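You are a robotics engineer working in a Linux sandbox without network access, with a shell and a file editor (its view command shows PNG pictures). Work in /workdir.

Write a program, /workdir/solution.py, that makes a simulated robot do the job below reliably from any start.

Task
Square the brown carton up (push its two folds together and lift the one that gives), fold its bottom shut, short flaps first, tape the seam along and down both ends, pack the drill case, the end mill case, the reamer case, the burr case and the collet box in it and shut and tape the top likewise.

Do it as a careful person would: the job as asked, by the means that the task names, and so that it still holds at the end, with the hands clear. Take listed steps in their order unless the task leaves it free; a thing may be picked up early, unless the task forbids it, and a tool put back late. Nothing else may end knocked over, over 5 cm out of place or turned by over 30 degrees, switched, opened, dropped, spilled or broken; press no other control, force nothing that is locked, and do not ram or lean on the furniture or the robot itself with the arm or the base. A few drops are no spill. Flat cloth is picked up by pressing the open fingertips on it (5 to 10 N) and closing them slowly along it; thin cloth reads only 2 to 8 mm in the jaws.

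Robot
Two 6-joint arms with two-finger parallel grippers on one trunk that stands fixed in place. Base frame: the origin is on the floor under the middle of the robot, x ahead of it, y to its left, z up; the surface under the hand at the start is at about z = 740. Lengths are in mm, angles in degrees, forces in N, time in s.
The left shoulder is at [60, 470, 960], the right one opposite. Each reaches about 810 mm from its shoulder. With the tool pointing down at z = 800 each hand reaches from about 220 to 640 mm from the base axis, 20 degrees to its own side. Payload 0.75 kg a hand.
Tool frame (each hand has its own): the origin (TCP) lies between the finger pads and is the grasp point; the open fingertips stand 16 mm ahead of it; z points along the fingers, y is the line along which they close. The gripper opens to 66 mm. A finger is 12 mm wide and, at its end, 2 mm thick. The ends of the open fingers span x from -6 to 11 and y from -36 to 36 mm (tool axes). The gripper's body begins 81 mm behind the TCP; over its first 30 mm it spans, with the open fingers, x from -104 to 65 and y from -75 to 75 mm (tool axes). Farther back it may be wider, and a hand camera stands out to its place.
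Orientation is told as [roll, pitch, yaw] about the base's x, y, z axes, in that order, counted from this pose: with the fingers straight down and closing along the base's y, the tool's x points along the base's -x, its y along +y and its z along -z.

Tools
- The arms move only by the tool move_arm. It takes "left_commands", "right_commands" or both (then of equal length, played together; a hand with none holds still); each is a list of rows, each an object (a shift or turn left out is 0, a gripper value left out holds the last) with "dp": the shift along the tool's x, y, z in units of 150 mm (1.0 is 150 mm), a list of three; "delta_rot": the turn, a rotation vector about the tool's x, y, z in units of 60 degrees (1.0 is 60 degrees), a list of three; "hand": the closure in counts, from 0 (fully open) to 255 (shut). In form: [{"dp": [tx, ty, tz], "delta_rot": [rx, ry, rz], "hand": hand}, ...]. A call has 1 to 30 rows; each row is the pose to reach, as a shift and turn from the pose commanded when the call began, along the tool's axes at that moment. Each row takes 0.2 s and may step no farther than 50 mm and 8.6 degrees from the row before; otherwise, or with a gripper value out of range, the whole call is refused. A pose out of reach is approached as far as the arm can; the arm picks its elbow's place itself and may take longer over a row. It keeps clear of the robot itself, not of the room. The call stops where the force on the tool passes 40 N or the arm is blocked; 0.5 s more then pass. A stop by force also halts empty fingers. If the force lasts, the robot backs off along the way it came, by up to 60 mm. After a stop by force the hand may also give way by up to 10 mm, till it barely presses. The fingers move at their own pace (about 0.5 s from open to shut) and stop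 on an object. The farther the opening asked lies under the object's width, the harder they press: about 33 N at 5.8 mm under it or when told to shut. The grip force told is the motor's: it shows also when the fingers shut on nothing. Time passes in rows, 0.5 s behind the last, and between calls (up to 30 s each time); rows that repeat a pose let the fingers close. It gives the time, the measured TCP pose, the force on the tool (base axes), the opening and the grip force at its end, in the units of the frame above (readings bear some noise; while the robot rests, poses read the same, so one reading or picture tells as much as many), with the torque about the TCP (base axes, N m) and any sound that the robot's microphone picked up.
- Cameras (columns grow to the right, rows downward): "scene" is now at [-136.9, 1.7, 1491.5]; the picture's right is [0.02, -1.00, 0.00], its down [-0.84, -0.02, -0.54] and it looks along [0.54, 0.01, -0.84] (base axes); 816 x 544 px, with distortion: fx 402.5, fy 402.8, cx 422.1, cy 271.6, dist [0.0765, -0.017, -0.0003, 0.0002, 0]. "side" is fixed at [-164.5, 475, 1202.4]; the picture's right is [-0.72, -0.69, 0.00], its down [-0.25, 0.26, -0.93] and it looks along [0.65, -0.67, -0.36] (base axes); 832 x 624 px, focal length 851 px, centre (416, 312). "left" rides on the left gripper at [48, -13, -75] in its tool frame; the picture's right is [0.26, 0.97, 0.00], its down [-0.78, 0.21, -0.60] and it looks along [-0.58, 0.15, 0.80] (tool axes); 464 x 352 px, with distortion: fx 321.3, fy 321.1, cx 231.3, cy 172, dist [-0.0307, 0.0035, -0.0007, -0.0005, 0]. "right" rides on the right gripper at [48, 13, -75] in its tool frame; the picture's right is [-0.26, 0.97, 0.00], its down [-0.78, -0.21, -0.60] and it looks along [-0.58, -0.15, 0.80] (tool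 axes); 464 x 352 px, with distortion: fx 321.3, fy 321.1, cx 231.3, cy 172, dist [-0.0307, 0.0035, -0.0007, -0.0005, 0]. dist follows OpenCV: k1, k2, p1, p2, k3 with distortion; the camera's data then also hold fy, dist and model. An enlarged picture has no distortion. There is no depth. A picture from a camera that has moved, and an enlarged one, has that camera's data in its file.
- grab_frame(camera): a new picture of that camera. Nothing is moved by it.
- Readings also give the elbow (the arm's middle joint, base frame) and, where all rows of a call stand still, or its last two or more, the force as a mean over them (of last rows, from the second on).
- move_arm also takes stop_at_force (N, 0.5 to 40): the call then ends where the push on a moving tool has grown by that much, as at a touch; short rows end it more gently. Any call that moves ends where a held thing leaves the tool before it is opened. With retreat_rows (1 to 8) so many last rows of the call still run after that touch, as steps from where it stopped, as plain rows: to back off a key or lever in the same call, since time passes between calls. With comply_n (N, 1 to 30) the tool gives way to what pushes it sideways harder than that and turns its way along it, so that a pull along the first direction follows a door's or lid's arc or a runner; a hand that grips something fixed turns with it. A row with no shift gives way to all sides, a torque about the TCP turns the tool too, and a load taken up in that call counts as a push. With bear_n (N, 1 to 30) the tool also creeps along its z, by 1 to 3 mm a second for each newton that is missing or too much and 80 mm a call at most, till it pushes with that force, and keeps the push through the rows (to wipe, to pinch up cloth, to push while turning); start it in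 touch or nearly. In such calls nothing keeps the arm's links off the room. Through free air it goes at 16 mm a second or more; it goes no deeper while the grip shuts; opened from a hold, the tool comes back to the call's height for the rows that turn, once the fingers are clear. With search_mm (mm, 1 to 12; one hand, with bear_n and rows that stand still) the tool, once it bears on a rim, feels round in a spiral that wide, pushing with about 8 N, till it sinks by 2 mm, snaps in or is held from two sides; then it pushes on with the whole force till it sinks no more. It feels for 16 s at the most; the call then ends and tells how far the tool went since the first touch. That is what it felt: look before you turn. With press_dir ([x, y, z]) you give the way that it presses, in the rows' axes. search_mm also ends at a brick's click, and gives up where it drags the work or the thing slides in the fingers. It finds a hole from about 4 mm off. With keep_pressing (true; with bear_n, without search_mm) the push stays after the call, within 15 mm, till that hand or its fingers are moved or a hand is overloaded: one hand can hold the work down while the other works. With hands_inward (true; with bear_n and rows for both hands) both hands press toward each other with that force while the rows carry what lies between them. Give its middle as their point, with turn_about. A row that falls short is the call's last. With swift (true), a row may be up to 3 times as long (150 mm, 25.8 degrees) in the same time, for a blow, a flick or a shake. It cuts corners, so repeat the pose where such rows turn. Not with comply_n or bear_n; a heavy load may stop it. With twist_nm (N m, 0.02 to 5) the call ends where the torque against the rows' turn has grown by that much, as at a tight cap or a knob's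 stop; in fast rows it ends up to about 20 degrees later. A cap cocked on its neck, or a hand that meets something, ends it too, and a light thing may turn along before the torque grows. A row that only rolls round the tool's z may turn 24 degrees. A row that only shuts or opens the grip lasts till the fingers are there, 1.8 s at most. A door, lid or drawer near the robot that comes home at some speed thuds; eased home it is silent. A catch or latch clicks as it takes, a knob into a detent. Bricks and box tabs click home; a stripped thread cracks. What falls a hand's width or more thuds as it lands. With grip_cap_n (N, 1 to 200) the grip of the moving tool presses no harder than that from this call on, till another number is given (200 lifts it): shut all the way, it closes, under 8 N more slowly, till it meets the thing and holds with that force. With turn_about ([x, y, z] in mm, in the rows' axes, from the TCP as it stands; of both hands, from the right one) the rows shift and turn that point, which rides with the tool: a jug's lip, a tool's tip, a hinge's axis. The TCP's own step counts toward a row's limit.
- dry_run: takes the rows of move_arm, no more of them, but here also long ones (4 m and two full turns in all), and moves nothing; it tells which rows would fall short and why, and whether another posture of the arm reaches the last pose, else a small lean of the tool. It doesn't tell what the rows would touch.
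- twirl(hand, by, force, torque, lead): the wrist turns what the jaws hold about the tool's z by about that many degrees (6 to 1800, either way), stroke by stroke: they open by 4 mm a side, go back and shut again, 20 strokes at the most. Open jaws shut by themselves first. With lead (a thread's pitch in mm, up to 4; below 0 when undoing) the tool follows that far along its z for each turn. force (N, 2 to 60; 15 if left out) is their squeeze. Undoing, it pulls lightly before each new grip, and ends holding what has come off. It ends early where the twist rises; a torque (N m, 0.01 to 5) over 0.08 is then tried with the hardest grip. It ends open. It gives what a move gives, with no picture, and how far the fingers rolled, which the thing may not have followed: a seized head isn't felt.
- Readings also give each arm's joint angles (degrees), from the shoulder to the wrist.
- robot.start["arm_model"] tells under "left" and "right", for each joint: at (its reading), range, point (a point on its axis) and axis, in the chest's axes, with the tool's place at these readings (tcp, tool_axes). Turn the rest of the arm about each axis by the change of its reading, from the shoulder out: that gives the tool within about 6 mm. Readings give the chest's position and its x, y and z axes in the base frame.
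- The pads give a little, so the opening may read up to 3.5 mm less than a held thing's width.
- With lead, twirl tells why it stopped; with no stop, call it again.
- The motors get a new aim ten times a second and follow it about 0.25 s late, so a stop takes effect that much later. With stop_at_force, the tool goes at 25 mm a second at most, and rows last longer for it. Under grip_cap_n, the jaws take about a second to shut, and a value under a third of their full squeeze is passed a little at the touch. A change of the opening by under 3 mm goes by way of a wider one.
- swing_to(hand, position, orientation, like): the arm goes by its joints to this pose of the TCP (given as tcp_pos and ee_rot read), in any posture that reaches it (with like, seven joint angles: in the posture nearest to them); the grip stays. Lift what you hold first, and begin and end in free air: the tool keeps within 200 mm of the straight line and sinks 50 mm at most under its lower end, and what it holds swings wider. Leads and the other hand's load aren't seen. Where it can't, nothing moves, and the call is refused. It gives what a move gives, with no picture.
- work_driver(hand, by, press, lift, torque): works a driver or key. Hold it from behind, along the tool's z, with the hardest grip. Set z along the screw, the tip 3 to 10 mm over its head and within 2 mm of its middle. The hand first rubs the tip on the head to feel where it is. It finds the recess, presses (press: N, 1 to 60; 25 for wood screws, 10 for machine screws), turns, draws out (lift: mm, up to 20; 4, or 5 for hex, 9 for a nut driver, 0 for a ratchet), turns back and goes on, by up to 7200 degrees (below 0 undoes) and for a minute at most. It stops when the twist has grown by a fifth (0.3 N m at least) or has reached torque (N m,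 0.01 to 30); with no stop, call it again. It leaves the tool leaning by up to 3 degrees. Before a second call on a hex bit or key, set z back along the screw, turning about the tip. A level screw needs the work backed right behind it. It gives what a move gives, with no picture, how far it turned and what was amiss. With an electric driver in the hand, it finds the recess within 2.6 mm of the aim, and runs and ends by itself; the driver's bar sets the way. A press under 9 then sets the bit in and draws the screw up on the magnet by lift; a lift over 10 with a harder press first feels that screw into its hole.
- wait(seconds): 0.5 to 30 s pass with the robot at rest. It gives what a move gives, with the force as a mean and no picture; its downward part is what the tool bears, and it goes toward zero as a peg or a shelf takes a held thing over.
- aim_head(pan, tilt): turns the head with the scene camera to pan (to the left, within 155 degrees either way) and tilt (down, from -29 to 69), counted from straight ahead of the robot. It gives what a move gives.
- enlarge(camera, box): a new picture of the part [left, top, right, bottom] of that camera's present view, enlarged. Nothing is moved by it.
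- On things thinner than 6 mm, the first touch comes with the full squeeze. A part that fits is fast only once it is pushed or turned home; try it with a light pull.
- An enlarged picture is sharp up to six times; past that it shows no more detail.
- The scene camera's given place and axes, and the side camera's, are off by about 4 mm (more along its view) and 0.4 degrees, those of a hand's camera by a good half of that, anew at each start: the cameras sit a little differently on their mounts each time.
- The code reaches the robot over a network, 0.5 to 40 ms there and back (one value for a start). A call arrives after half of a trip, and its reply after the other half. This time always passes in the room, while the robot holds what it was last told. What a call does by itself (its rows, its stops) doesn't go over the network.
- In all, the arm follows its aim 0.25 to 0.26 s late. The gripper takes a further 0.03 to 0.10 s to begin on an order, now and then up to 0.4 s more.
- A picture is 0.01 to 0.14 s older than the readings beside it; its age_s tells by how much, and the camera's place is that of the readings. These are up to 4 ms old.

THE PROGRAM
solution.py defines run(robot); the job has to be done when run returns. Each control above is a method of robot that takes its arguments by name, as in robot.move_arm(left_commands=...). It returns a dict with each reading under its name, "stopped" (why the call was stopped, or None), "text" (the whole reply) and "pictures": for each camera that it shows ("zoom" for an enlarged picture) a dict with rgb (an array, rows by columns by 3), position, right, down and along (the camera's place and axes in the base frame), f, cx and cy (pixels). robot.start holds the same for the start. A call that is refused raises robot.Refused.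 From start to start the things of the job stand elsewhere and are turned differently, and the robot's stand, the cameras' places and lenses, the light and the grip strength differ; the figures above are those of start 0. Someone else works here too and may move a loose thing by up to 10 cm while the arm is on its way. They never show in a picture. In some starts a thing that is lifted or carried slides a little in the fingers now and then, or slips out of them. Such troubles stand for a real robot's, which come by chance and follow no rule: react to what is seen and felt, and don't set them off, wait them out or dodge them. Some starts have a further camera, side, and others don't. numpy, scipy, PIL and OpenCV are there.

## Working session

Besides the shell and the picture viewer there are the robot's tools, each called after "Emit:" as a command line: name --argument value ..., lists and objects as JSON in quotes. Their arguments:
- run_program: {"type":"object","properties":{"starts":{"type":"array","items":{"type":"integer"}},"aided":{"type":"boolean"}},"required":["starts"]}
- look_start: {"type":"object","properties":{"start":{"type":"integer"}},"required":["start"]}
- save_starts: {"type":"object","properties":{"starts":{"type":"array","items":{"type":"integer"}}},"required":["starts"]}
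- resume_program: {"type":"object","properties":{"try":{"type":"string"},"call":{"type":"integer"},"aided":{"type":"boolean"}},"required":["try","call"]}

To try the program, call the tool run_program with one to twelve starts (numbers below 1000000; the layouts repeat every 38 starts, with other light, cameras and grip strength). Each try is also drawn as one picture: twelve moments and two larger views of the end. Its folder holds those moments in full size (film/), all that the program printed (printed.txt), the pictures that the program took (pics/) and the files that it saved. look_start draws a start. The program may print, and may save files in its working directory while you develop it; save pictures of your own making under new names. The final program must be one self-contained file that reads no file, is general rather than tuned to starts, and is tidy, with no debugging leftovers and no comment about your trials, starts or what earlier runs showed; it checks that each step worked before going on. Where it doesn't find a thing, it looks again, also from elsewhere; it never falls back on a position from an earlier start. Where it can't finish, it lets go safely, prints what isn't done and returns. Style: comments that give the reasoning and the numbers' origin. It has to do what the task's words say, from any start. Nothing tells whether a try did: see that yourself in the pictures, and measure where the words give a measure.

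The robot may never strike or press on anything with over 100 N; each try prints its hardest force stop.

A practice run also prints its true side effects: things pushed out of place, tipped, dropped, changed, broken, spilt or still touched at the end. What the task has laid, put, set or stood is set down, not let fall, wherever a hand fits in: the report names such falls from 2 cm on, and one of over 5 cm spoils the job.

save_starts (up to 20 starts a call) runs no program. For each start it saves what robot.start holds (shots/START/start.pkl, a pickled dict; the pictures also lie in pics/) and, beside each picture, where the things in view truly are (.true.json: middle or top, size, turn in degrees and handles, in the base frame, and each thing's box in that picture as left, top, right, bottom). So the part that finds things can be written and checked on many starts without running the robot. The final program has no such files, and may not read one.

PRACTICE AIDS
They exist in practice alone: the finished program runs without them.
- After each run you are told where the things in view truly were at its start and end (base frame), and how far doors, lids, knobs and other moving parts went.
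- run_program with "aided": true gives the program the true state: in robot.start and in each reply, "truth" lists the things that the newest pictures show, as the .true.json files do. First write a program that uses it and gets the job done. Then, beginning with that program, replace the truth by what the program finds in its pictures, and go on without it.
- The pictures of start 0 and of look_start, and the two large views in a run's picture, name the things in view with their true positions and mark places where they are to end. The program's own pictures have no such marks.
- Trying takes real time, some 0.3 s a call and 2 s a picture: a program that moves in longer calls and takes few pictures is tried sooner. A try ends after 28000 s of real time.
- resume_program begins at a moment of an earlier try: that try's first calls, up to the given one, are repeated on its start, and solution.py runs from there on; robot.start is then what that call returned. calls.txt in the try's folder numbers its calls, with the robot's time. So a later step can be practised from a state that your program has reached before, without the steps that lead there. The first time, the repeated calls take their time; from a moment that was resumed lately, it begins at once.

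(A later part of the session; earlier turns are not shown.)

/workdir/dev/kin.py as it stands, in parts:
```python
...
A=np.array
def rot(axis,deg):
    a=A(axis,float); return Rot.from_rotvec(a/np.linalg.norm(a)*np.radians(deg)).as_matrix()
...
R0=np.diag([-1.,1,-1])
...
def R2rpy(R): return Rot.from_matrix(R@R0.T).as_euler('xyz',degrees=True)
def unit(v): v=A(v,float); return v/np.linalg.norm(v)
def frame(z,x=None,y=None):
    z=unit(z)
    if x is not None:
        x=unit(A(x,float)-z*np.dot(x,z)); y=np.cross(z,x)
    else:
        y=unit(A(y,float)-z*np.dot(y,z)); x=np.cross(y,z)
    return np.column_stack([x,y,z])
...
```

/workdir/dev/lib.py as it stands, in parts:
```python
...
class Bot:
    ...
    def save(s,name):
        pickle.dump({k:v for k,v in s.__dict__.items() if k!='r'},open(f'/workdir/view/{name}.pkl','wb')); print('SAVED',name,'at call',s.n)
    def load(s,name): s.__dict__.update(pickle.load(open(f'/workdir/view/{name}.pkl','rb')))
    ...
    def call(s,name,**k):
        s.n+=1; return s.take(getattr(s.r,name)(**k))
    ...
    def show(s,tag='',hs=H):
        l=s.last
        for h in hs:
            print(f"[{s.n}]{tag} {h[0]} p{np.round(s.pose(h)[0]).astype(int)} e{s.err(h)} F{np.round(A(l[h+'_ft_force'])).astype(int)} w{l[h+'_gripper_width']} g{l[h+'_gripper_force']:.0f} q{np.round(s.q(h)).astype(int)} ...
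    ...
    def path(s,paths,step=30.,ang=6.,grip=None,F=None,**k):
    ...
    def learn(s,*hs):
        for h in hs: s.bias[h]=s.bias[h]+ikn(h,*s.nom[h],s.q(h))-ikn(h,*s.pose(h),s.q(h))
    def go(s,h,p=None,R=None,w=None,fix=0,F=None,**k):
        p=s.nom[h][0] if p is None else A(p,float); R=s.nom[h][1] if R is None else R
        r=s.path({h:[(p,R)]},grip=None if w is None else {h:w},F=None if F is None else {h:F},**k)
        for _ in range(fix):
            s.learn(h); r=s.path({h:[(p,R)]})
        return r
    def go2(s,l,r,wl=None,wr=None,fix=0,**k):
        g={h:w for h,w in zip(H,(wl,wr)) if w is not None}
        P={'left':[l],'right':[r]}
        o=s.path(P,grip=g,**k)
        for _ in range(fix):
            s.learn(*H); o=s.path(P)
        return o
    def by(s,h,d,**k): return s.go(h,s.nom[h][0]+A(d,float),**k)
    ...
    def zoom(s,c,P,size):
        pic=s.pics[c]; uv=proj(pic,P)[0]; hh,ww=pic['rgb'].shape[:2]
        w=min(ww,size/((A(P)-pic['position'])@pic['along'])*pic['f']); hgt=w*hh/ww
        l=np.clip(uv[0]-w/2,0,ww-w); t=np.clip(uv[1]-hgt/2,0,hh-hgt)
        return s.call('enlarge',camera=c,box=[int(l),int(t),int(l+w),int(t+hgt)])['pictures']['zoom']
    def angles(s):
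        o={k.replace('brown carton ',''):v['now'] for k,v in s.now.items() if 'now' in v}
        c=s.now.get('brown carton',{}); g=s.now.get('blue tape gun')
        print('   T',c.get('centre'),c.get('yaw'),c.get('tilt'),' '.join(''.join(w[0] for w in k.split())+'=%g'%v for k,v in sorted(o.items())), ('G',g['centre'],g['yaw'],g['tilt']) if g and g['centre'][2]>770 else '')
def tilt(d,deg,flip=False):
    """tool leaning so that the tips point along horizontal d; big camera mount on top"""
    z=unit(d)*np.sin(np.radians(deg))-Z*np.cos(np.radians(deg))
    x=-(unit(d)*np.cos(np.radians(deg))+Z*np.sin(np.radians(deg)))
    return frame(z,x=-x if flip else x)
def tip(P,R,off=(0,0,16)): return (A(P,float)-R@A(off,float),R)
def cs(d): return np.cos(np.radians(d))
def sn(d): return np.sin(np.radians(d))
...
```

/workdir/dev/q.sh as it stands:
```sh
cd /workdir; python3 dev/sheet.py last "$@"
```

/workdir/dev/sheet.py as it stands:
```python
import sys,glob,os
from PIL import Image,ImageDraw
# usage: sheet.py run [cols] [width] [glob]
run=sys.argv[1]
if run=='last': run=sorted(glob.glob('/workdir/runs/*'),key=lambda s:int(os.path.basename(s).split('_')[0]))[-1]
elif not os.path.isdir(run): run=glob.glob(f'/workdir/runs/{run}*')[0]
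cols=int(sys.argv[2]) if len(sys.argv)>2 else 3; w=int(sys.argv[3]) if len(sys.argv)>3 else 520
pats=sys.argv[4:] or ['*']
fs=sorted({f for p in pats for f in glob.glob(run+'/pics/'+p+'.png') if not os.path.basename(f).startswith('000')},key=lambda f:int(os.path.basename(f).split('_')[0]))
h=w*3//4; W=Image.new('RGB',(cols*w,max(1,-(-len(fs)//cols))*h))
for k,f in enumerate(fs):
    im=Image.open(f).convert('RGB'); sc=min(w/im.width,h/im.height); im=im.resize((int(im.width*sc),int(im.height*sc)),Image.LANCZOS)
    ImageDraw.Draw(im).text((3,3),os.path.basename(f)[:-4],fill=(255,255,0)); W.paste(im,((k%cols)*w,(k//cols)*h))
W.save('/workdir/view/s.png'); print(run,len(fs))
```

```bash
cd /workdir; cat view/log.txt; sh dev/q.sh 5 380
```

```text
[4] l p[390  52 756] e[ 1.6 -0.7  2.3] F[-1  2  3] w0.2 g21 q[ 44  40 103  88  20 -24] 
[4] r p[ 481 -329  763] e[ 3.6 -0.7  1.9] F[-2 -1  3] w0.0 g21 q[  4  41  96  43  57 -38] 
[5] l p[391  53 755] e[ 1.8 -0.6  2.1] F[-1  2  2] w0.2 g21 q[ 44  41 103  88  20 -24] 
[5] r p[ 471 -308  758] e[-0.8 -0.9 -2.8] F[ 5  0 -2] w0.0 g21 q[  7  41  98  44  55 -37] 
   T [414.0, -55.0, 742.0] -77.0 0 bbf=0 btf=0 bw=178 fbf=0 ftf=0 lbf=0 ltf=0 lw=2 rbf=-0 
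[9] l p[391  53 755] e[2.3 0.2 1.8] F[-2  7  4] w0.2 g22 q[ 44  41 103  88  20 -24] 
[9] r p[ 471 -307  758] e[-0.8  0.1 -2.9] F[ 6 -7  0] w0.0 g21 q[  7  41  98  44  54 -37] 
   T [414.0, -54.0, 742.0] -77.0 0 bbf=0 btf=0 bw=178 ftf=0 lbf=0 ltf=0 lw=2 rbf=-0 rw=2 
[11] l p[392  53 755] e[ 3.2 -0.3  1.7] F[-2 11  4] w0.2 g22 q[ 44  41 103  89  20 -25] 
[11] r p[ 471 -307  759] e[-1.1 -0.2 -5. ] F[  6 -10  -2] w0.0 g21 q[  7  41  98  44  55 -36] 
   T [414.0, -54.0, 742.0] -77.0 0 bbf=0 btf=0 bw=177.7 ftf=0 lbf=0 ltf=0 lw=2.3 rbf=-0 rw=2.3 
[13] l p[392  53 755] e[ 3.2 -0.   1.5] F[-4 13  8] w0.2 g21 q[ 44  41 103  88  20 -24] 
[13] r p[ 470 -306  766] e[-1.5  0.2 -3.6] F[  6 -14  -4] w0.0 g21 q[  7  40  98  44  56 -36] 
   T [414.0, -54.0, 742.0] -77.0 0 bbf=0 btf=0 bw=175.1 ftf=0 lbf=0 ltf=0 lw=4.9 rbf=-0 rw=4.9 
[15] l p[393  53 755] e[3.8 0.2 1.6] F[-3 14  8] w0.2 g21 q[ 44  41 103  89  20 -26] 
[15] r p[ 470 -306  772] e[-1.5  0.4 -2.6] F[  6 -16  -3] w0.0 g22 q[  7  39  98  44  56 -35] 
   T [415.0, -54.0, 742.0] -77.0 0 bbf=0 btf=0 bw=172.4 ftf=0 lbf=0 ltf=0 lw=7.6 rbf=-0 rw=7.6 
[17] l p[393  53 755] e[3.8 0.2 1.6] F[-5 18  7] w0.2 g22 q[ 44  41 103  89  20 -26] 
[17] r p[ 471 -304  779] e[-1.2  1.  -2.5] F[  9 -19  -2] w0.0 g21 q[  7  38  98  44  57 -35] 
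   T [415.0, -54.0, 742.0] -77.0 0 bbf=0 btf=0 bw=170 ftf=0 lbf=0 ltf=0 lw=10 rbf=-0 rw=10 
[19] l p[393  54 755] e[3.8 0.3 1.5] F[-4 17  7] w0.2 g21 q[ 44  41 103  89  20 -25] 
[19] r p[ 471 -302  791] e[-0.6  2.  -0.5] F[  9 -18  -2] w0.0 g21 q[  7  37  98  44  58 -34] 
   T [415.0, -54.0, 742.0] -77.0 0 bbf=0 btf=0 bw=165.2 ftf=0 lbf=0 ltf=0 lw=14.8 rbf=-0 rw=14.8 
[21] l p[393  54 755] e[3.8 0.5 1.4] F[-4 17  5] w0.2 g21 q[ 44  41 103  88  20 -25] 
[21] r p[ 470 -296  809] e[-0.6  4.1  2.5] F[  7 -17   2] w0.0 g21 q[  8  34  98  44  59 -32] 
   T [415.0, -54.0, 742.0] -77.0 0 bbf=0 btf=0 bw=158 ftf=0 lbf=0 ltf=0 lw=22.1 rbf=-0 rw=22.1 
/workdir/runs/018_start34 10
```

View /workdir/view/s.png

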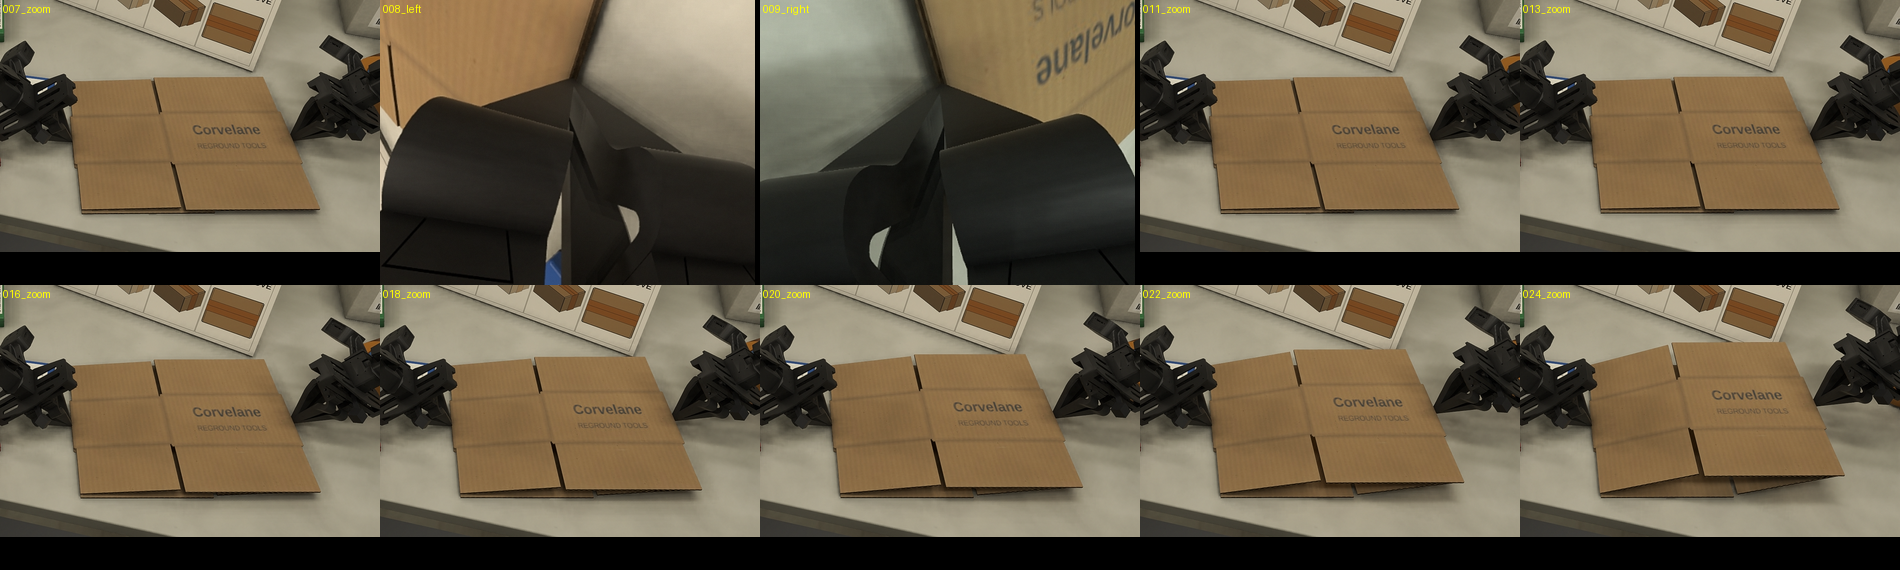

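```bash
cd /workdir; cat > solution.py <<'E'
import sys,os; sys.path.insert(0,'/workdir/dev')
from lib import *
@dev
def run(b):
    t=b.truth['brown carton']; c=A(t['centre']); c[2]=740; bb=rot(Z,t['yaw'])@X; a=np.cross(Z,bb)
    L=c-100*bb; M=c+100*bb; Rr=c+250*bb
    sc=lambda d,t,s=1:tilt(d,t)@rot(Z,90*s)
    RL=sc(bb,40,-1); RR=sc(-bb,35); o=(0,0,16)
    V=lambda:(b.zoom('scene',c+50*bb+70*Z,650),b.angles())
    b.go2(tip(L-10*bb+80*Z,RL,o),tip(Rr+12*bb+80*Z,RR,o),wl=0,wr=0)
    b.go2(tip(L-10*bb+20*Z,RL,o),tip(Rr+12*bb+20*Z,RR,o),fix=1)
    b.go2(tip(L-10*bb+1*Z,RL,o),tip(Rr+12*bb+8*Z,RR,o),step=5)
    b.go(R_,*tip(Rr-10*bb+8*Z,RR,o),step=5)
    L=L-10*bb; M=M-10*bb
    for f,dz in ((6,0),(12,3),(14,8),(14,20)):
        b.go2(b.nom[L_]+(f*.8*bb-f*.2*Z,),tip(Rr-(10+dz*dz/300)*bb+(8+dz)*Z,RR,o)+(-f*bb,),step=5)
    V()
    for ph in (20,35,50,65,80,90,98,105):
        P=M+3.5*Z+150*(bb*cs(ph)+Z*sn(ph)); d=unit(P-L); f=8
        b.go2(tip(L+1*Z,sc(bb,40+ph/15,-1),o)+(f*.8*bb*d@bb*bb-2*Z,),tip(P,sc(-bb,35+ph/10),o)+(-f*d,),step=8); b.show(); V()
    b.go(R_,b.nom[R_][0]+40*bb+20*Z,F=0*Z,step=8); V()
    b.go(R_,b.nom[R_][0]+60*bb+60*Z,step=15); V()
    b.call('wait',seconds=10); V()
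E
```

```text
(no output)
```

Emit:
run_program --starts '[34]' --aided true

```text
start 34: the program ran to its end; ended at 40 s after 32 calls; force stops 0; side effects: none; picture: runs/019_start34/film.png
truly, at the start (base frame, mm): brown carton middle [416.0, -64.0, 742.0], turned -77.0 degrees; drill case middle [472.0, 144.0, 751.0], turned -87.0 degrees; brown carton inside top [375.0, -74.0, 818.0], turned -77.0 degrees; end mill case middle [502.0, 323.0, 752.0], turned -127.0 degrees; reamer case middle [638.0, 231.0, 753.0], turned 14.0 degrees; burr case middle [320.0, 191.0, 750.0], turned -66.0 degrees; collet box middle [614.0, 320.0, 764.0], turned -37.0 degrees; brown carton left bottom flap middle [330.0, -58.0, 748.0], turned to 0.0 degrees (shut 90.0, open 0.0); brown carton front bottom flap middle [332.0, -84.0, 742.0], turned to 0.0 degrees (shut 90.0, open 0.0); brown carton back bottom flap middle [366.0, -230.0, 751.0], turned to 0.0 degrees (shut 90.0, open 0.0); brown carton left wall middle [411.0, -40.0, 748.0], turned to 2.0 degrees (shut 90.0, open 0.0); brown carton back wall middle [450.0, -210.0, 751.0], turned to 178.0 degrees (shut 90.0, open 0.0); brown carton left top flap middle [491.0, -21.0, 748.0], turned to 0.0 degrees (shut 90.0, open 0.0); brown carton front top flap middle [500.0, -45.0, 742.0], turned to 0.0 degrees (shut 90.0, open 0.0); brown carton back top flap middle [534.0, -191.0, 751.0], turned to 0.0 degrees (shut 90.0, open 0.0)
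truly, at the end (base frame, mm): brown carton middle [411.0, -43.0, 742.0], turned -79.0 degrees; drill case middle [472.0, 144.0, 751.0], turned -87.0 degrees; brown carton inside top [370.0, -51.0, 818.0], turned -79.0 degrees; end mill case middle [502.0, 323.0, 752.0], turned -127.0 degrees; reamer case middle [638.0, 231.0, 753.0], turned 14.0 degrees; burr case middle [318.0, 195.0, 750.0], turned -65.0 degrees; collet box middle [614.0, 320.0, 764.0], turned -37.0 degrees; brown carton left wall middle [402.0, 6.0, 800.0], turned to 47.1 degrees (shut 90.0, open 0.0); brown carton left top flap middle [483.0, 22.0, 800.0], turned to 0.0 degrees (shut 90.0, open 0.0); brown carton left bottom flap middle [321.0, -9.0, 800.0], turned to 0.0 degrees (shut 90.0, open 0.0); brown carton front top flap middle [496.0, -27.0, 742.0], turned to 0.0 degrees (shut 90.0, open 0.0); brown carton back wall middle [430.0, -143.0, 855.0], turned to 132.9 degrees (shut 90.0, open 0.0); brown carton front bottom flap middle [327.0, -59.0, 742.0], turned to 0.3 degrees (shut 90.0, open 0.0); brown carton back top flap middle [515.0, -127.0, 855.0], turned to 0.0 degrees (shut 90.0, open 0.0); brown carton back bottom flap middle [345.0, -159.0, 855.0], turned to 0.0 degrees (shut 90.0, open 0.0); brown carton right wall middle [440.0, -193.0, 797.0], turned to 47.1 degrees (shut 90.0, open 0.0)
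truly, parts that move: brown carton left bottom flap turns from 90 (shut) to 0 (open) degrees: 0 at the start, 0 to 0 on the way, 0 at the end; brown carton front bottom flap turns from 90 (shut) to 0 (open) degrees: 0 at the start, 0 to 0.3 on the way, 0.3 at the end; brown carton back bottom flap turns from 90 (shut) to 0 (open) degrees: 0 at the start, 0 to 0 on the way, 0 at the end; brown carton left wall turns from 90 (shut) to 0 (open) degrees: 2 at the start, 2 to 104.9 on the way, 47.1 at the end; brown carton back wall turns from 90 (shut) to 0 (open) degrees: 178 at the start, 75.1 to 178 on the way, 132.9 at the end; brown carton left top flap turns from 90 (shut) to 0 (open) degrees: 0 at the start, 0 to 0 on the way, 0 at the end; brown carton front top flap turns from 90 (shut) to 0 (open) degrees: 0 at the start, 0 to 0 on the way, 0 at the end; brown carton back top flap turns from 90 (shut) to 0 (open) degrees: 0 at the start, 0 to 0 on the way, 0 at the end
```

```bash
cd /workdir; cat view/log.txt; sh dev/q.sh 4 400
```

```text
   T [415.0, -54.0, 742.0] -77.0 0 bbf=0 btf=0 bw=170.6 fbf=0 ftf=0 lbf=0 ltf=0 lw=9.4 rbf=-0 
[11] l p[391  56 754] e[1.9 2.9 1.4] F[ 0 -1 12] w0.2 g21 q[ 43  41 104  93  22 -29] 
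[11] r p[ 467 -299  802] e[-3.  -0.3 -5.7] F[ 6 -6 -2] w0.0 g21 q[  7  36  99  44  60 -33] 
   T [414.0, -51.0, 746.0] -78.0 2 bbf=0 btf=0 bw=165.9 fbf=0 ftf=0 lbf=0 ltf=0 lw=14.1 rbf=-0 
[13] l p[401  68 752] e[12.1 14.5 -0.4] F[ 0  6 12] w0.2 g21 q[ 42  41 105  96  22 -33] 
[13] r p[ 465 -283  837] e[-1.2 -2.1 -4.7] F[ 3 -8 -3] w0.0 g22 q[  8  31  98  45  62 -29] 
   T [414.0, -41.0, 757.0] -78.0 9 bbf=0 btf=0 bw=167.5 fbf=0 ftf=0 lbf=0 ltf=0 lw=12.5 rbf=-0 
[15] l p[402  69 752] e[13.6 15.5 -0.2] F[ 0  4 10] w0.2 g21 q[ 41  41 105 100  22 -36] 
[15] r p[ 455 -246  864] e[-5.5  9.5 -6.6] F[ 1 -3 -2] w0.0 g21 q[ 13  29  98  46  64 -26] 
   T [414.0, -41.0, 742.0] -78.0 0 bbf=0 btf=0 bw=131 fbf=0 ftf=0 lbf=0 ltf=0 lw=49 rbf=-0 
[17] l p[402  69 752] e[13.7 14.9 -0.1] F[ 0  3 10] w0.2 g21 q[ 41  41 106 103  23 -39] 
[17] r p[ 446 -214  887] e[-6.4  9.6 -4.8] F[ 2 -3 -1] w0.0 g21 q[ 17  27  97  48  64 -22] 
   T [413.0, -42.0, 742.0] -79.0 0 btf=0 bw=115 ftf=0 lbf=0 ltf=0 lw=65 rbf=-0 rtf=-0 rw=65 
[19] l p[402  69 752] e[13.7 14.7 -0. ] F[-1  6 13] w0.2 g22 q[ 41  41 106 106  24 -43] 
[19] r p[ 436 -176  899] e[-8.3 11.5 -3.7] F[-1 -2  0] w0.0 g20 q[ 21  26  96  50  63 -18] 
   T [412.0, -43.0, 743.0] -79.0 0 btf=0 bw=98.9 ftf=0 lbf=0 ltf=0 lw=81.1 rbf=-0 rtf=-0 rw=81.1 
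[21] l p[402  69 752] e[13.6 14.8 -0. ] F[ 0  4 11] w0.2 g22 q[ 41  41 106 108  25 -45] 
[21] r p[ 430 -152  901] e[-8.9 10.5 -3.9] F[-3 -4  2] w0.0 g21 q[ 24  27  95  52  61 -17] 
   T [412.0, -43.0, 743.0] -80.0 1 btf=0 bw=89 ftf=0 lbf=0 ltf=0 lw=91 rbf=-0 rtf=-0 rw=91 
[23] l p[402  69 752] e[13.7 14.7  0.1] F[ 0  5 10] w0.2 g21 q[ 41  41 107 109  25 -46] 
[23] r p[ 429 -138  900] e[-5.   4.4 -3.2] F[-3 -7  6] w0.0 g21 q[ 26  28  94  53  60 -16] 
   T [412.0, -43.0, 743.0] -80.0 1 btf=0 bw=83.7 ftf=0 lbf=0 ltf=0 lw=96.3 rbf=-0 rtf=-0 rw=96.3 
[25] l p[402  70 752] e[13.6 14.9  0.1] F[1 4 8] w0.2 g21 q[ 41  42 107 111  26 -48] 
[25] r p[ 435 -130  898] e[ 5.1 -5.  -2.1] F[ -2 -10   4] w0.0 g21 q[ 26  29  93  54  59 -15] 
   T [415.0, -55.0, 744.0] -79.0 1 bbf=0 btf=0 bw=75.1 lbf=0 ltf=0 lw=104.9 rbf=-0 rtf=-0 rw=104.9 
   T [412.0, -43.0, 748.0] -79.0 4 btf=0 bw=98.7 ftf=0 lbf=0 ltf=0 lw=81.3 rbf=-0 rtf=-0 rw=81.3 
   T [411.0, -43.0, 742.0] -79.0 0 bbf=0 btf=0 bw=132.9 fbf=0.3 ftf=0 lbf=0 ltf=0 lw=47.1 rbf=-0 
   T [411.0, -43.0, 742.0] -79.0 0 bbf=0 btf=0 bw=132.9 fbf=0.3 ftf=0 lbf=0 ltf=0 lw=47.1 rbf=-0 
/workdir/runs/019_start34 12
```

View /workdir/view/s.png

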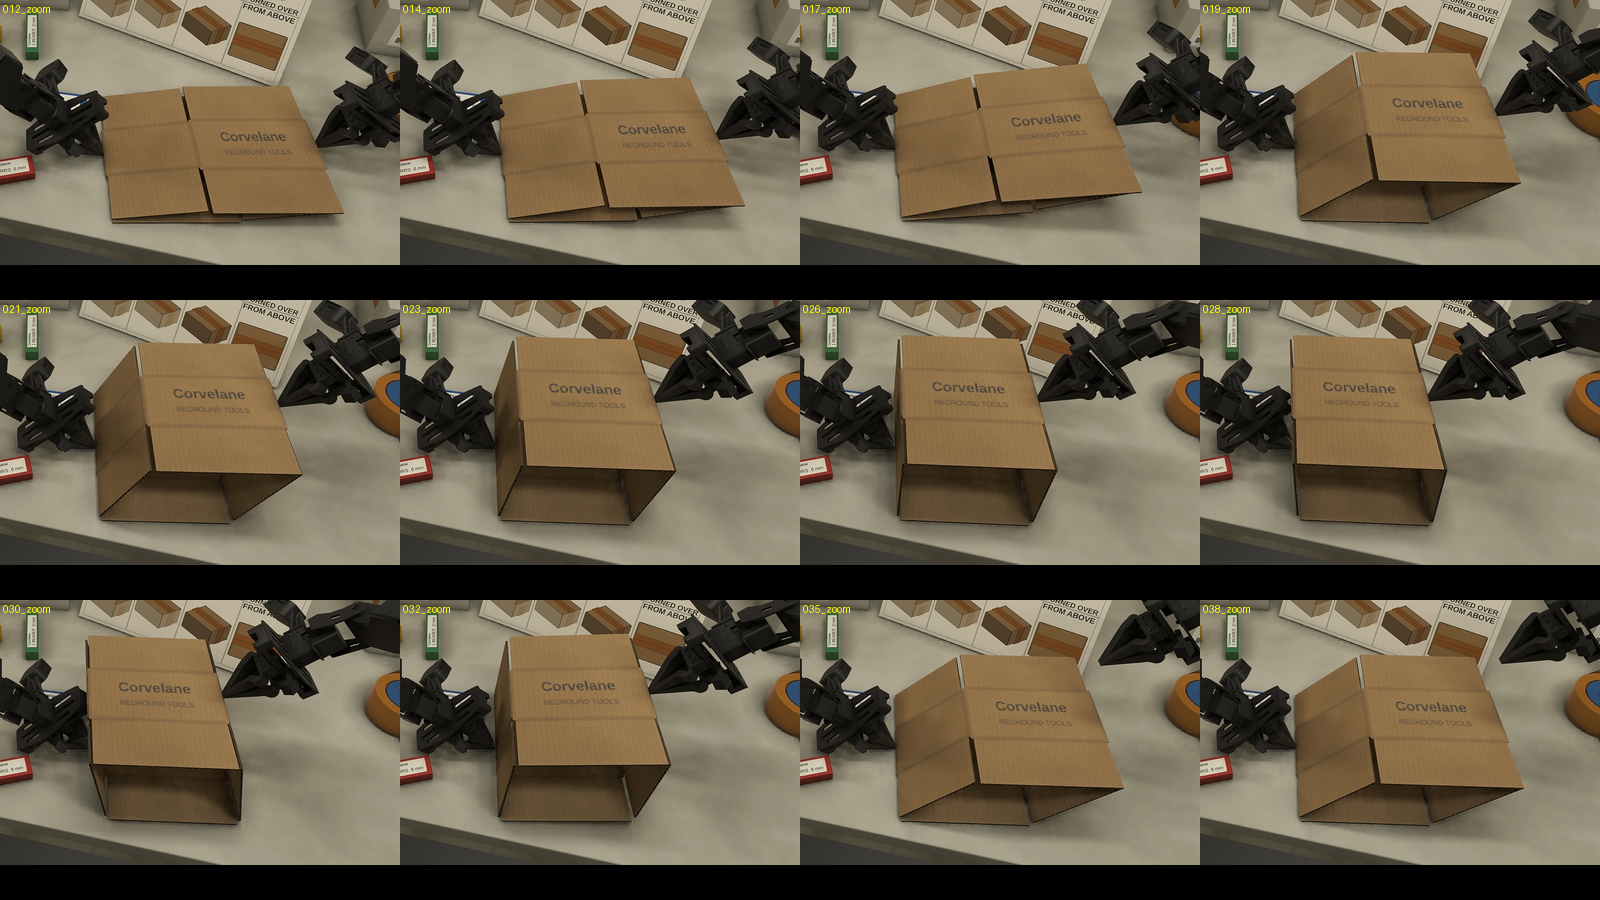

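```bash
cd /workdir; cat >> dev/lib.py <<'E'
def az(d): return A([cs(d),sn(d),0.])
def sc(d,t,s=1): return tilt(d,t)@rot(Z,90*s)
def boxpose(b):
    """true frame: centre of the four walls, columns b (long), a (bottom->top), n ; wall angle"""
    T={k.replace('brown carton','').strip():v for k,v in b.now.items() if k.startswith('brown')}
    th=[T[k]['now'] for k in ('left wall','right wall') if k in T]+[180-T[k]['now'] for k in ('back wall',) if k in T]
    th=th[0] if th else 90; d=A([cs(th),0,sn(th)]); e=A([-sn(th),0,cs(th)])
    W={'front':-75*d-2*Z,'back':75*d+2*Z,'left':-100*X+2*e,'right':100*X-2*e}; P=[];Q=[]
    for k,v in T.items():
        w=k.split()
        if k=='': P.append(W['front']);Q.append(v['centre'])
        elif w[-1]=='wall': P.append(W[w[0]]);Q.append(v['centre'])
        elif w[-1]=='flap': P.append(W[w[0]]+Y*(48 if w[0] in('front','back') else 45)*(1 if w[1]=='top' else -1));Q.append(v['pivot'])
    P=A(P,float);Q=A(Q,float); R=Rot.align_vectors(Q-Q.mean(0),P-P.mean(0))[0].as_matrix()
    return Q.mean(0)-R@P.mean(0),R,th
E
cat > solution.py <<'E'
import sys,os; sys.path.insert(0,'/workdir/dev')
from lib import *
@dev
def run(b):
    V=lambda:(b.zoom('scene',A([400,-80,810.]),650),b.angles())
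    o=(0,0,16)
    m,B,_=boxpose(b); m[2]=752; y0=np.degrees(np.arctan2(B[1,0],B[0,0])); print(m,y0)
    R=rot(Z,y0+90)@R0
    b.go(R_,*tip(m+60*Z,R),w=66); b.go(R_,*tip(m+15*Z,R),fix=1); b.go(R_,*tip(m,R),F=-5*Z,step=5); b.show(hs=[R_])
    m1=A([400,-175,752.])
    b.go(R_,*tip(m1,R0),step=6,ang=2); b.show(hs=[R_]); b.by(R_,60*Z,F=0*Z); V()
    m,B,_=boxpose(b); bb=unit(B[:,0]*[1,1,0]); m[2]=740; c=m-75*bb
    L=c-100*bb; M=c+100*bb; Rr=c+250*bb
    RL=sc(bb,40,-1); RR=sc(-bb,35)
    b.go2(tip(L-10*bb+80*Z,RL,o),tip(Rr+12*bb+80*Z,RR,o),wl=0,wr=0)
    b.go2(tip(L-10*bb+20*Z,RL,o),tip(Rr+12*bb+20*Z,RR,o),fix=1)
    b.go2(tip(L-10*bb+1*Z,RL,o),tip(Rr+12*bb+8*Z,RR,o),step=5)
    b.go(R_,*tip(Rr-10*bb+8*Z,RR,o),step=5)
    L=L-10*bb; M=M-10*bb
    def arc(ph,f,left=True,rad=0):
        u=bb*cs(ph)+Z*sn(ph); P=M+3.5*Z+150*u; d=unit(P-L)
        r=tip(P,sc(-bb,np.interp(ph,[0,90,150],[35,42,20])),o)+(-f*d-rad*u,)
        return (tip(L+1*Z,sc(bb,40+ph/15,-1),o)+(f*.8*(d@bb)*bb-3*Z,),r) if left else r
    for pts in ([(2,6),(3,12),(5,14),(10,14)],[(20,12),(35,8),(50,6),(65,5),(80,4),(95,3)]):
        w=[arc(*p) for p in pts]; b.path({L_:[x[0] for x in w],R_:[x[1] for x in w]},step=8); b.show(); V()
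    b.go(R_,*arc(98,0,False,8)[:2],F=arc(98,0,False,8)[2]); V()
    b.by(L_,-30*bb+15*Z,F=0*Z); b.by(L_,-120*bb+150*Z); V()
    for mx in (125,140,155,170):
        b.path({R_:[arc(p,0,False,np.interp(p,[98,130],[8,1])) for p in np.linspace(98,mx,6)]},step=10); b.show(hs=[R_]); V()
        b.path({R_:[arc(p,0,False,1) for p in np.linspace(mx,98,6)]},step=10); V()
    b.by(R_,50*bb+30*Z,F=0*Z,step=8); V()
E
```

```text
(no output)
```

Emit:
run_program --starts '[34]' --aided true

```text
start 34: the program ran to its end; ended at 65 s after 39 calls; force stops 2, the hardest at 41 N; side effects: pk carton back is still touched; picture: runs/020_start34/film.png
truly, at the start (base frame, mm): brown carton middle [416.0, -64.0, 742.0], turned -77.0 degrees; drill case middle [472.0, 144.0, 751.0], turned -87.0 degrees; brown carton inside top [375.0, -74.0, 818.0], turned -77.0 degrees; end mill case middle [502.0, 323.0, 752.0], turned -127.0 degrees; reamer case middle [638.0, 231.0, 753.0], turned 14.0 degrees; burr case middle [320.0, 191.0, 750.0], turned -66.0 degrees; collet box middle [614.0, 320.0, 764.0], turned -37.0 degrees; brown carton left bottom flap middle [330.0, -58.0, 748.0], turned to 0.0 degrees (shut 90.0, open 0.0); brown carton front bottom flap middle [332.0, -84.0, 742.0], turned to 0.0 degrees (shut 90.0, open 0.0); brown carton back bottom flap middle [366.0, -230.0, 751.0], turned to 0.0 degrees (shut 90.0, open 0.0); brown carton left wall middle [411.0, -40.0, 748.0], turned to 2.0 degrees (shut 90.0, open 0.0); brown carton back wall middle [450.0, -210.0, 751.0], turned to 178.0 degrees (shut 90.0, open 0.0); brown carton left top flap middle [491.0, -21.0, 748.0], turned to 0.0 degrees (shut 90.0, open 0.0); brown carton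 front top flap middle [500.0, -45.0, 742.0], turned to 0.0 degrees (shut 90.0, open 0.0); brown carton back top flap middle [534.0, -191.0, 751.0], turned to 0.0 degrees (shut 90.0, open 0.0)
truly, at the end (base frame, mm): brown carton middle [417.0, -32.0, 742.0], turned -88.0 degrees; drill case middle [472.0, 144.0, 751.0], turned -87.0 degrees; brown carton inside top [375.0, -34.0, 818.0], turned -88.0 degrees; end mill case middle [502.0, 323.0, 752.0], turned -127.0 degrees; reamer case middle [638.0, 231.0, 753.0], turned 14.0 degrees; burr case middle [320.0, 191.0, 750.0], turned -66.0 degrees; collet box middle [614.0, 320.0, 764.0], turned -37.0 degrees; brown carton right wall middle [420.0, -110.0, 815.0], turned to 108.6 degrees (shut 90.0, open 0.0); brown carton back wall middle [416.0, 16.0, 888.0], turned to 71.4 degrees (shut 90.0, open 0.0); brown carton right top flap middle [502.0, -108.0, 815.0], turned to 0.0 degrees (shut 90.0, open 0.0); brown carton back top flap middle [502.0, 18.0, 888.0], turned to 0.0 degrees (shut 90.0, open 0.0); brown carton left wall middle [414.0, 93.0, 814.0], turned to 108.6 degrees (shut 90.0, open 0.0); brown carton right bottom flap middle [337.0, -112.0, 815.0], turned to 0.0 degrees (shut 90.0, open 0.0); brown carton back bottom flap middle [330.0, 13.0, 887.0], turned to 0.0 degrees (shut 90.0, open 0.0); brown carton left bottom flap middle [331.0, 91.0, 814.0], turned to -0.0 degrees (shut 90.0, open 0.0); brown carton left top flap middle [496.0, 96.0, 814.0], turned to -0.0 degrees (shut 90.0, open 0.0)
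truly, parts that move: brown carton left bottom flap turns from 90 (shut) to 0 (open) degrees: 0 at the start, 0 to 0 on the way, -0 at the end; brown carton front bottom flap turns from 90 (shut) to 0 (open) degrees: 0 at the start, 0 to 0.1 on the way, 0.1 at the end; brown carton back bottom flap turns from 90 (shut) to 0 (open) degrees: 0 at the start, 0 to 0 on the way, 0 at the end; brown carton left wall turns from 90 (shut) to 0 (open) degrees: 2 at the start, 2 to 135.1 on the way, 108.6 at the end; brown carton back wall turns from 90 (shut) to 0 (open) degrees: 178 at the start, 45 to 178 on the way, 71.4 at the end; brown carton left top flap turns from 90 (shut) to 0 (open) degrees: 0 at the start, 0 to 0 on the way, -0 at the end; brown carton front top flap turns from 90 (shut) to 0 (open) degrees: 0 at the start, 0 to 0.2 on the way, 0.2 at the end; brown carton back top flap turns from 90 (shut) to 0 (open) degrees: 0 at the start, 0 to 0 on the way, 0 at the end
```

```bash
cd /workdir; cat view/log.txt; sh dev/q.sh 5 340
```

```text
[ 433.2 -137.2  752. ] -76.98197100642703
[4] r p[ 433 -139  768] e[-0.6 -2.  -0.1] F[-3 -2 14] w66.1 g0 q[42 44 80  0 57 29] 
[5] r p[ 402 -171  768] e[1.6 3.8 0.2] F[6 6 6] w66.0 g0 q[41 37 94  0 49 41] 
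   T [402.0, -96.0, 742.0] -90.0 0 bbf=0 btf=0 bw=178 fbf=0 ftf=0 lbf=0 ltf=0 lw=2 rbf=0 
[13] l p[404  25 754] e[2.7 0.2 0.8] F[ 2 10  5] w0.1 g19 q[ 43  46  90  69  30 -14] 
[13] r p[ 406 -344  779] e[ 2.  -1.  -3.5] F[  3 -12  -4] w0.1 g21 q[  1  28 122  56  45 -44] 
   T [401.0, -86.0, 742.0] -90.0 0 bbf=0 btf=0 bw=170.5 fbf=0 ftf=0 lbf=0 ltf=0 lw=9.5 rbf=0 
[15] l p[402  26 751] e[ 0.9  0.6 -0.7] F[1 1 5] w0.1 g19 q[ 42  47  93  82  32 -28] 
[15] r p[ 402 -182  903] e[-0.2  1.6 -2.4] F[-3 -4  0] w0.1 g22 q[ 25  16 111  53  48 -11] 
   T [401.0, -86.0, 743.0] -89.0 0 btf=0 bw=83.5 ftf=0 lbf=0 ltf=0 lw=96.5 rbf=0 rtf=-0 rw=96.5 
   T [402.0, -86.0, 743.0] -89.0 1 btf=0 bw=83.1 ftf=0 lbf=0 ltf=0 lw=96.9 rbf=0 rtf=-0 rw=96.9 
   T [402.0, -86.0, 742.0] -89.0 0 bbf=0 btf=0 bw=82 lbf=0 ltf=0 lw=98 rbf=0 rtf=-0 rw=98 
[22] r p[ 404 -108  880] e[ 2.3 -0.8 -0.5] F[-4 -4  2] w0.1 g22 q[37 24 97 34 45 16] 
   T [402.0, -86.0, 742.0] -89.0 0 bbf=0 btf=0 bw=55.2 fbf=0.1 ftf=0 lw=124.8 rbf=0 rtf=-0 rw=124.8 
   T [402.0, -86.0, 742.0] -89.0 0 bbf=0 btf=0 bw=81 lbf=0 ltf=0 lw=99 rbf=0 rtf=-0 rw=99 
[26] r p[413 -80 864] e[11.1 -3.   8.9] F[-4 -7 10] w0.1 g22 q[41 30 89 25 46 26] 
   T [403.0, -81.0, 742.0] -89.0 0 bbf=0 btf=0 bw=45 fbf=0.1 ftf=0.1 lw=135 rbf=0 rtf=-0 rw=135 
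   T [403.0, -88.0, 742.0] -89.0 0 bbf=0 btf=0 bw=80.1 lbf=0 ltf=0 lw=99.9 rbf=0 rtf=-0 rw=99.9 
[30] r p[427 -55 863] e[25.1  0.7 41.3] F[ -9 -16  30] w0.1 g21 q[43 34 82 21 47 32] 
   T [412.0, -56.0, 742.0] -89.0 0 bbf=0 btf=0 bw=45 fbf=0.1 ftf=0.2 lw=135.1 rbf=0 rtf=-0 rw=135.1 
   T [399.0, -91.0, 742.0] -88.0 0 bbf=0 btf=0 bw=79.1 ftf=0.2 ltf=-0 lw=100.9 rbf=0 rtf=-0 rw=100.9 
STOP stopped in row 24 (right hand): the force on the tool passed its limit at 40 N (the readings are from after the stop); the commanded pose is now the measured one
[34] r p[427 -44 864] e[0. 0. 0.] F[2 3 3] w0.1 g21 q[44 35 81 21 46 32] 
   T [413.0, -44.0, 742.0] -89.0 0 bbf=0 btf=0 bw=45 ftf=0.2 lbf=-0 lw=135 rbf=0 rtf=0 rw=135 
STOP stopped in row 9 (right hand): the force on the tool passed its limit at 41 N (the readings are from after the stop); the commanded pose is now the measured one
   T [416.0, -38.0, 742.0] -89.0 0 bbf=0 btf=0 bw=45 ftf=0.2 lbf=-0 lw=135 rbf=0 rtf=0 rw=135 
   T [417.0, -32.0, 742.0] -88.0 0 bbf=0 btf=0 bw=71.3 lbf=-0 ltf=-0 lw=108.7 rbf=0 rtf=0 rw=108.7 
/workdir/runs/020_start34 14
```

View /workdir/view/s.png

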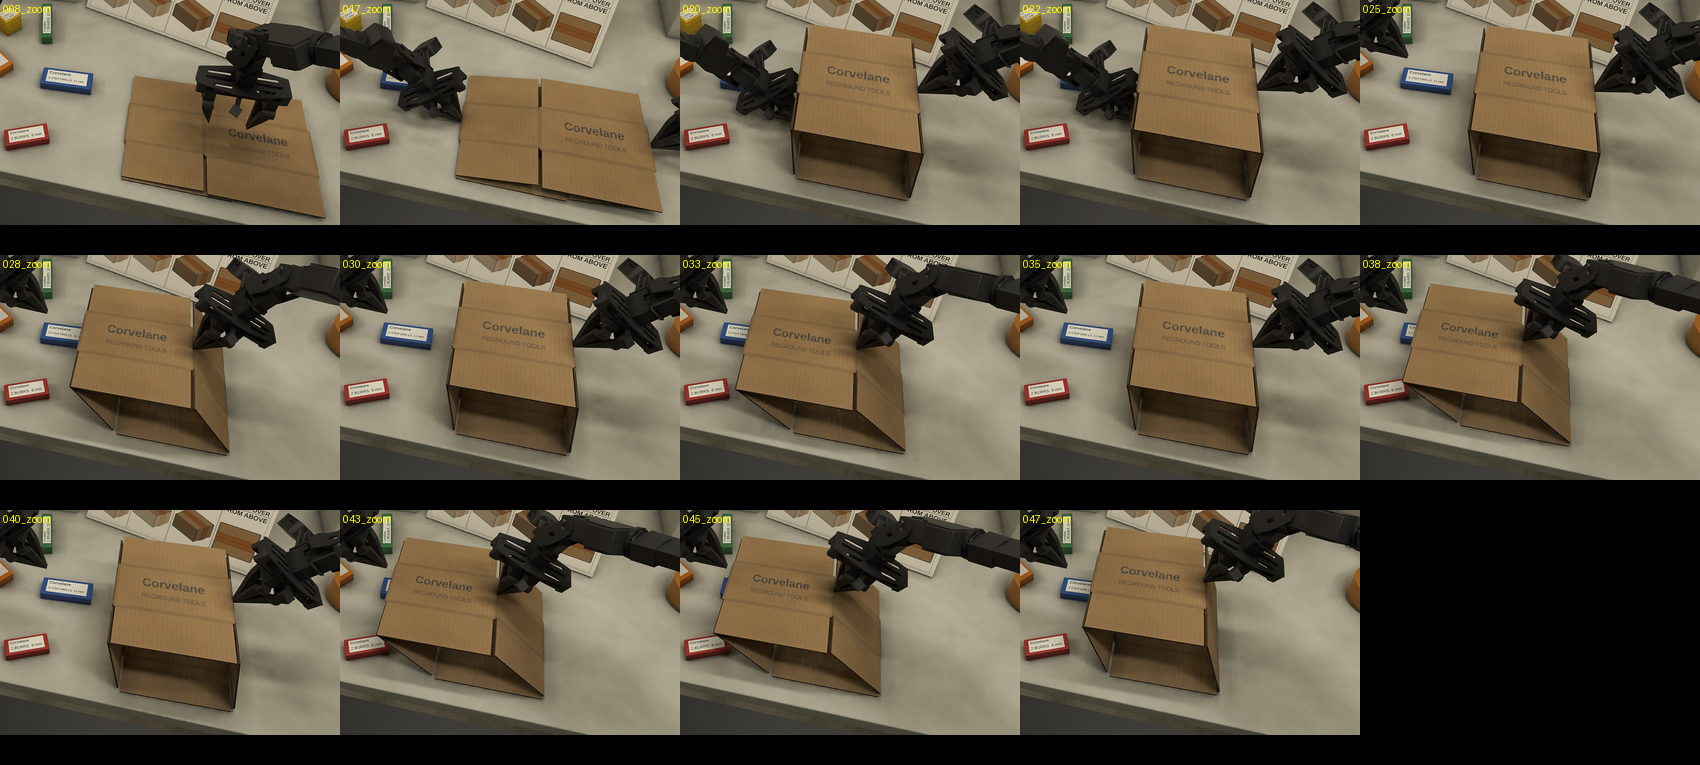

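```bash
cd /workdir; head -30 runs/020_start34/calls.txt | cut -c1-150
```

```text
1 2.0 s move_arm
2 3.0 s move_arm
3 3.8 s move_arm
4 5.2 s move_arm
5 7.5 s move_arm
6 8.8 s move_arm
7 8.9 s enlarge
8 11.7 s move_arm
9 12.6 s move_arm
10 13.3 s move_arm
11 14.7 s move_arm
12 16.2 s move_arm
13 19.4 s move_arm
14 19.5 s enlarge
15 26.0 s move_arm
16 26.1 s enlarge
17 27.6 s move_arm
18 27.7 s enlarge
19 28.8 s move_arm
20 30.8 s move_arm
21 30.8 s enlarge
22 33.6 s move_arm
23 33.6 s enlarge
24 36.4 s move_arm
25 36.5 s enlarge
26 41.1 s move_arm
27 41.1 s enlarge
28 44.9 s move_arm
29 45.0 s enlarge
30 50.4 s move_arm
```

```bash
cd /workdir; cat >> dev/lib.py <<'E'
def stages(*fns,frm=None):
    def run(robot):
        import contextlib,traceback
        with open('/workdir/view/log.txt','w') as f, contextlib.redirect_stdout(f):
            try:
                if frm: b=Bot.__new__(Bot); b.r=robot; b.load(frm)
                else: b=Bot(robot)
                for fn in fns: print('==',fn.__name__); fn(b); b.save(fn.__name__)
            except Exception: traceback.print_exc(file=f)
    return run
def azof(v): return np.degrees(np.arctan2(v[1],v[0]))
E
cat > dev/job.py <<'E'
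from lib import *
HOME=A([385,-85,740.]); PSI=140
def V(b,size=600,z=850): b.zoom('scene',A([385,-85,z]),size); b.angles()
def drag(b):
    m,B,_=boxpose(b); m[2]=752; R=rot(Z,azof(B[:,0])+90)@R0
    b.go(R_,*tip(m+60*Z,R),w=66); b.go(R_,*tip(m+15*Z,R),fix=1); b.go(R_,*tip(m,R),F=-5*Z,step=5)
    b.go(R_,*tip(A([400,-175,752.]),R0),step=6,ang=2); b.by(R_,60*Z,F=0*Z); V(b)
def square(b):
    m,B,_=boxpose(b); bb=unit(B[:,0]*[1,1,0]); m[2]=740; c=m-75*bb
    L=c-100*bb; M=c+100*bb; Rr=c+250*bb
    RL=sc(bb,40,-1); RR=sc(-bb,35)
    b.go2(tip(L-10*bb+80*Z,RL),tip(Rr+12*bb+80*Z,RR),wl=0,wr=0)
    b.go2(tip(L-10*bb+20*Z,RL),tip(Rr+12*bb+20*Z,RR),fix=1)
    b.go2(tip(L-10*bb+1*Z,RL),tip(Rr+12*bb+8*Z,RR),step=5)
    b.go(R_,*tip(Rr-10*bb+8*Z,RR),step=5)
    L=L-10*bb; M=M-10*bb
    def arc(ph,f,left=True,rad=0):
        u=bb*cs(ph)+Z*sn(ph); P=M+3.5*Z+150*u; d=unit(P-L)
        r=tip(P,sc(-bb,np.interp(ph,[0,90,135],[35,42,28])))+(-f*d-rad*u,)
        return (tip(L+1*Z,sc(bb,40+ph/15,-1))+(f*.8*(d@bb)*bb-3*Z,),r) if left else r
    for pts in ([(2,6),(3,12),(5,14),(10,14)],[(20,12),(35,8),(50,6),(65,5),(80,4),(95,3)]):
        w=[arc(*p) for p in pts]; b.path({L_:[x[0] for x in w],R_:[x[1] for x in w]},step=8)
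    b.path({R_:[arc(98,0,False,8)]})
    b.path({L_:[(b.nom[L_][0]+d,b.nom[L_][1],0*Z) for d in (-30*bb+15*Z,-150*bb+165*Z)]})
    b.path({R_:[arc(p,0,False,np.interp(p,[98,130],[8,1])) for p in np.linspace(98,137,6)]},step=10); V(b)
    b.path({R_:[arc(p,0,False,1) for p in np.linspace(137,100,6)]+[arc(p,0,False,-2) for p in (90,80,70)]},step=10); V(b)
    b.by(R_,50*bb+30*Z,F=0*Z); V(b)
def hold(m,B,jaw,pitch,f,gap=0):
    """both hands on the short walls' middles; B: carton axes, first column towards the right hand"""
    t=-B[:,0]; z=-t*cs(pitch)+np.cross(jaw,t)*sn(pitch)
    a=azof(t); RR=tilt(az(90+(a-90)*.45),68)
    return tip(m+(103+gap)*t,frame(z,y=jaw))+(-f*t,),tip(m-(103+gap)*t,RR)+(f*t,)
def both(b,ws,**k): return b.path({L_:[w[0] for w in ws],R_:[w[1] for w in ws]},**k)
def flip1(b):
    m,B,th=boxpose(b); y0=azof(-B[:,0]); B0=np.column_stack([-Y,X,Z])
    def at(m,yaw,ph,f,gap=0):
        B=rot(Z,yaw-90)@rot(Y,ph)@B0; return hold(m,B,B[:,1],-22*cs(ph),f,gap)
    w=at(m,y0,0,0,25); print(w[0][1])
    both(b,[at(m+70*Z,y0,0,0,40),w],grip={L_:60,R_:0}); b.learn(*H); both(b,[w]); b.show()
    both(b,[at(m,y0,0,0,0),at(m,y0,0,10)],step=8); b.show(); V(b)
    top=HOME+165*Z
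    both(b,[at(m+(top-m)*k,y0,ph,10) for k,ph in ((.3,5),(.6,15),(1,45))]+[at(top,y0+(PSI-y0)*k,45+45*k,10) for k in (.25,.5,.75,1)],step=12,ang=4); b.show(); V(b)
    both(b,[at(HOME+122*Z,PSI,90,10)],step=8); b.show(); V(b)
    both(b,[at(HOME+122*Z,PSI,90,0,g) for g in (3,30)],step=8); V(b)
E
cat > solution.py <<'E'
import sys; sys.path.insert(0,'/workdir/dev')
from job import *
run=stages(drag,square,flip1)
E
cat > dev/fake.py <<'E'
"""kinematic stand-in for the robot: checks reach of a dev script offline"""
import sys,pickle; sys.path.insert(0,'/workdir/dev')
from lib import *
def check(fns,frm,pose=None):
    b=Bot.__new__(Bot); b.load(frm)
    def call(name,**k):
        b.n+=1
        for h in H:
            if h+'_commands' in k:
                p,R=b.nom[h]; b.last=dict(b.last); b.last[h+'_tcp_pos']=p; b.last[h+'_ee_rot']=R2rpy(R); b.last[h+'_joint angles']=np.insert(b.qd[h],2,0)
        return {'stopped':None,'pictures':{'zoom':None,'left':None,'right':None,'scene':None},'text':''}
    b.call=call; b.angles=lambda:None
    for f in fns: f(b)
E
```

```text
(no output)
```

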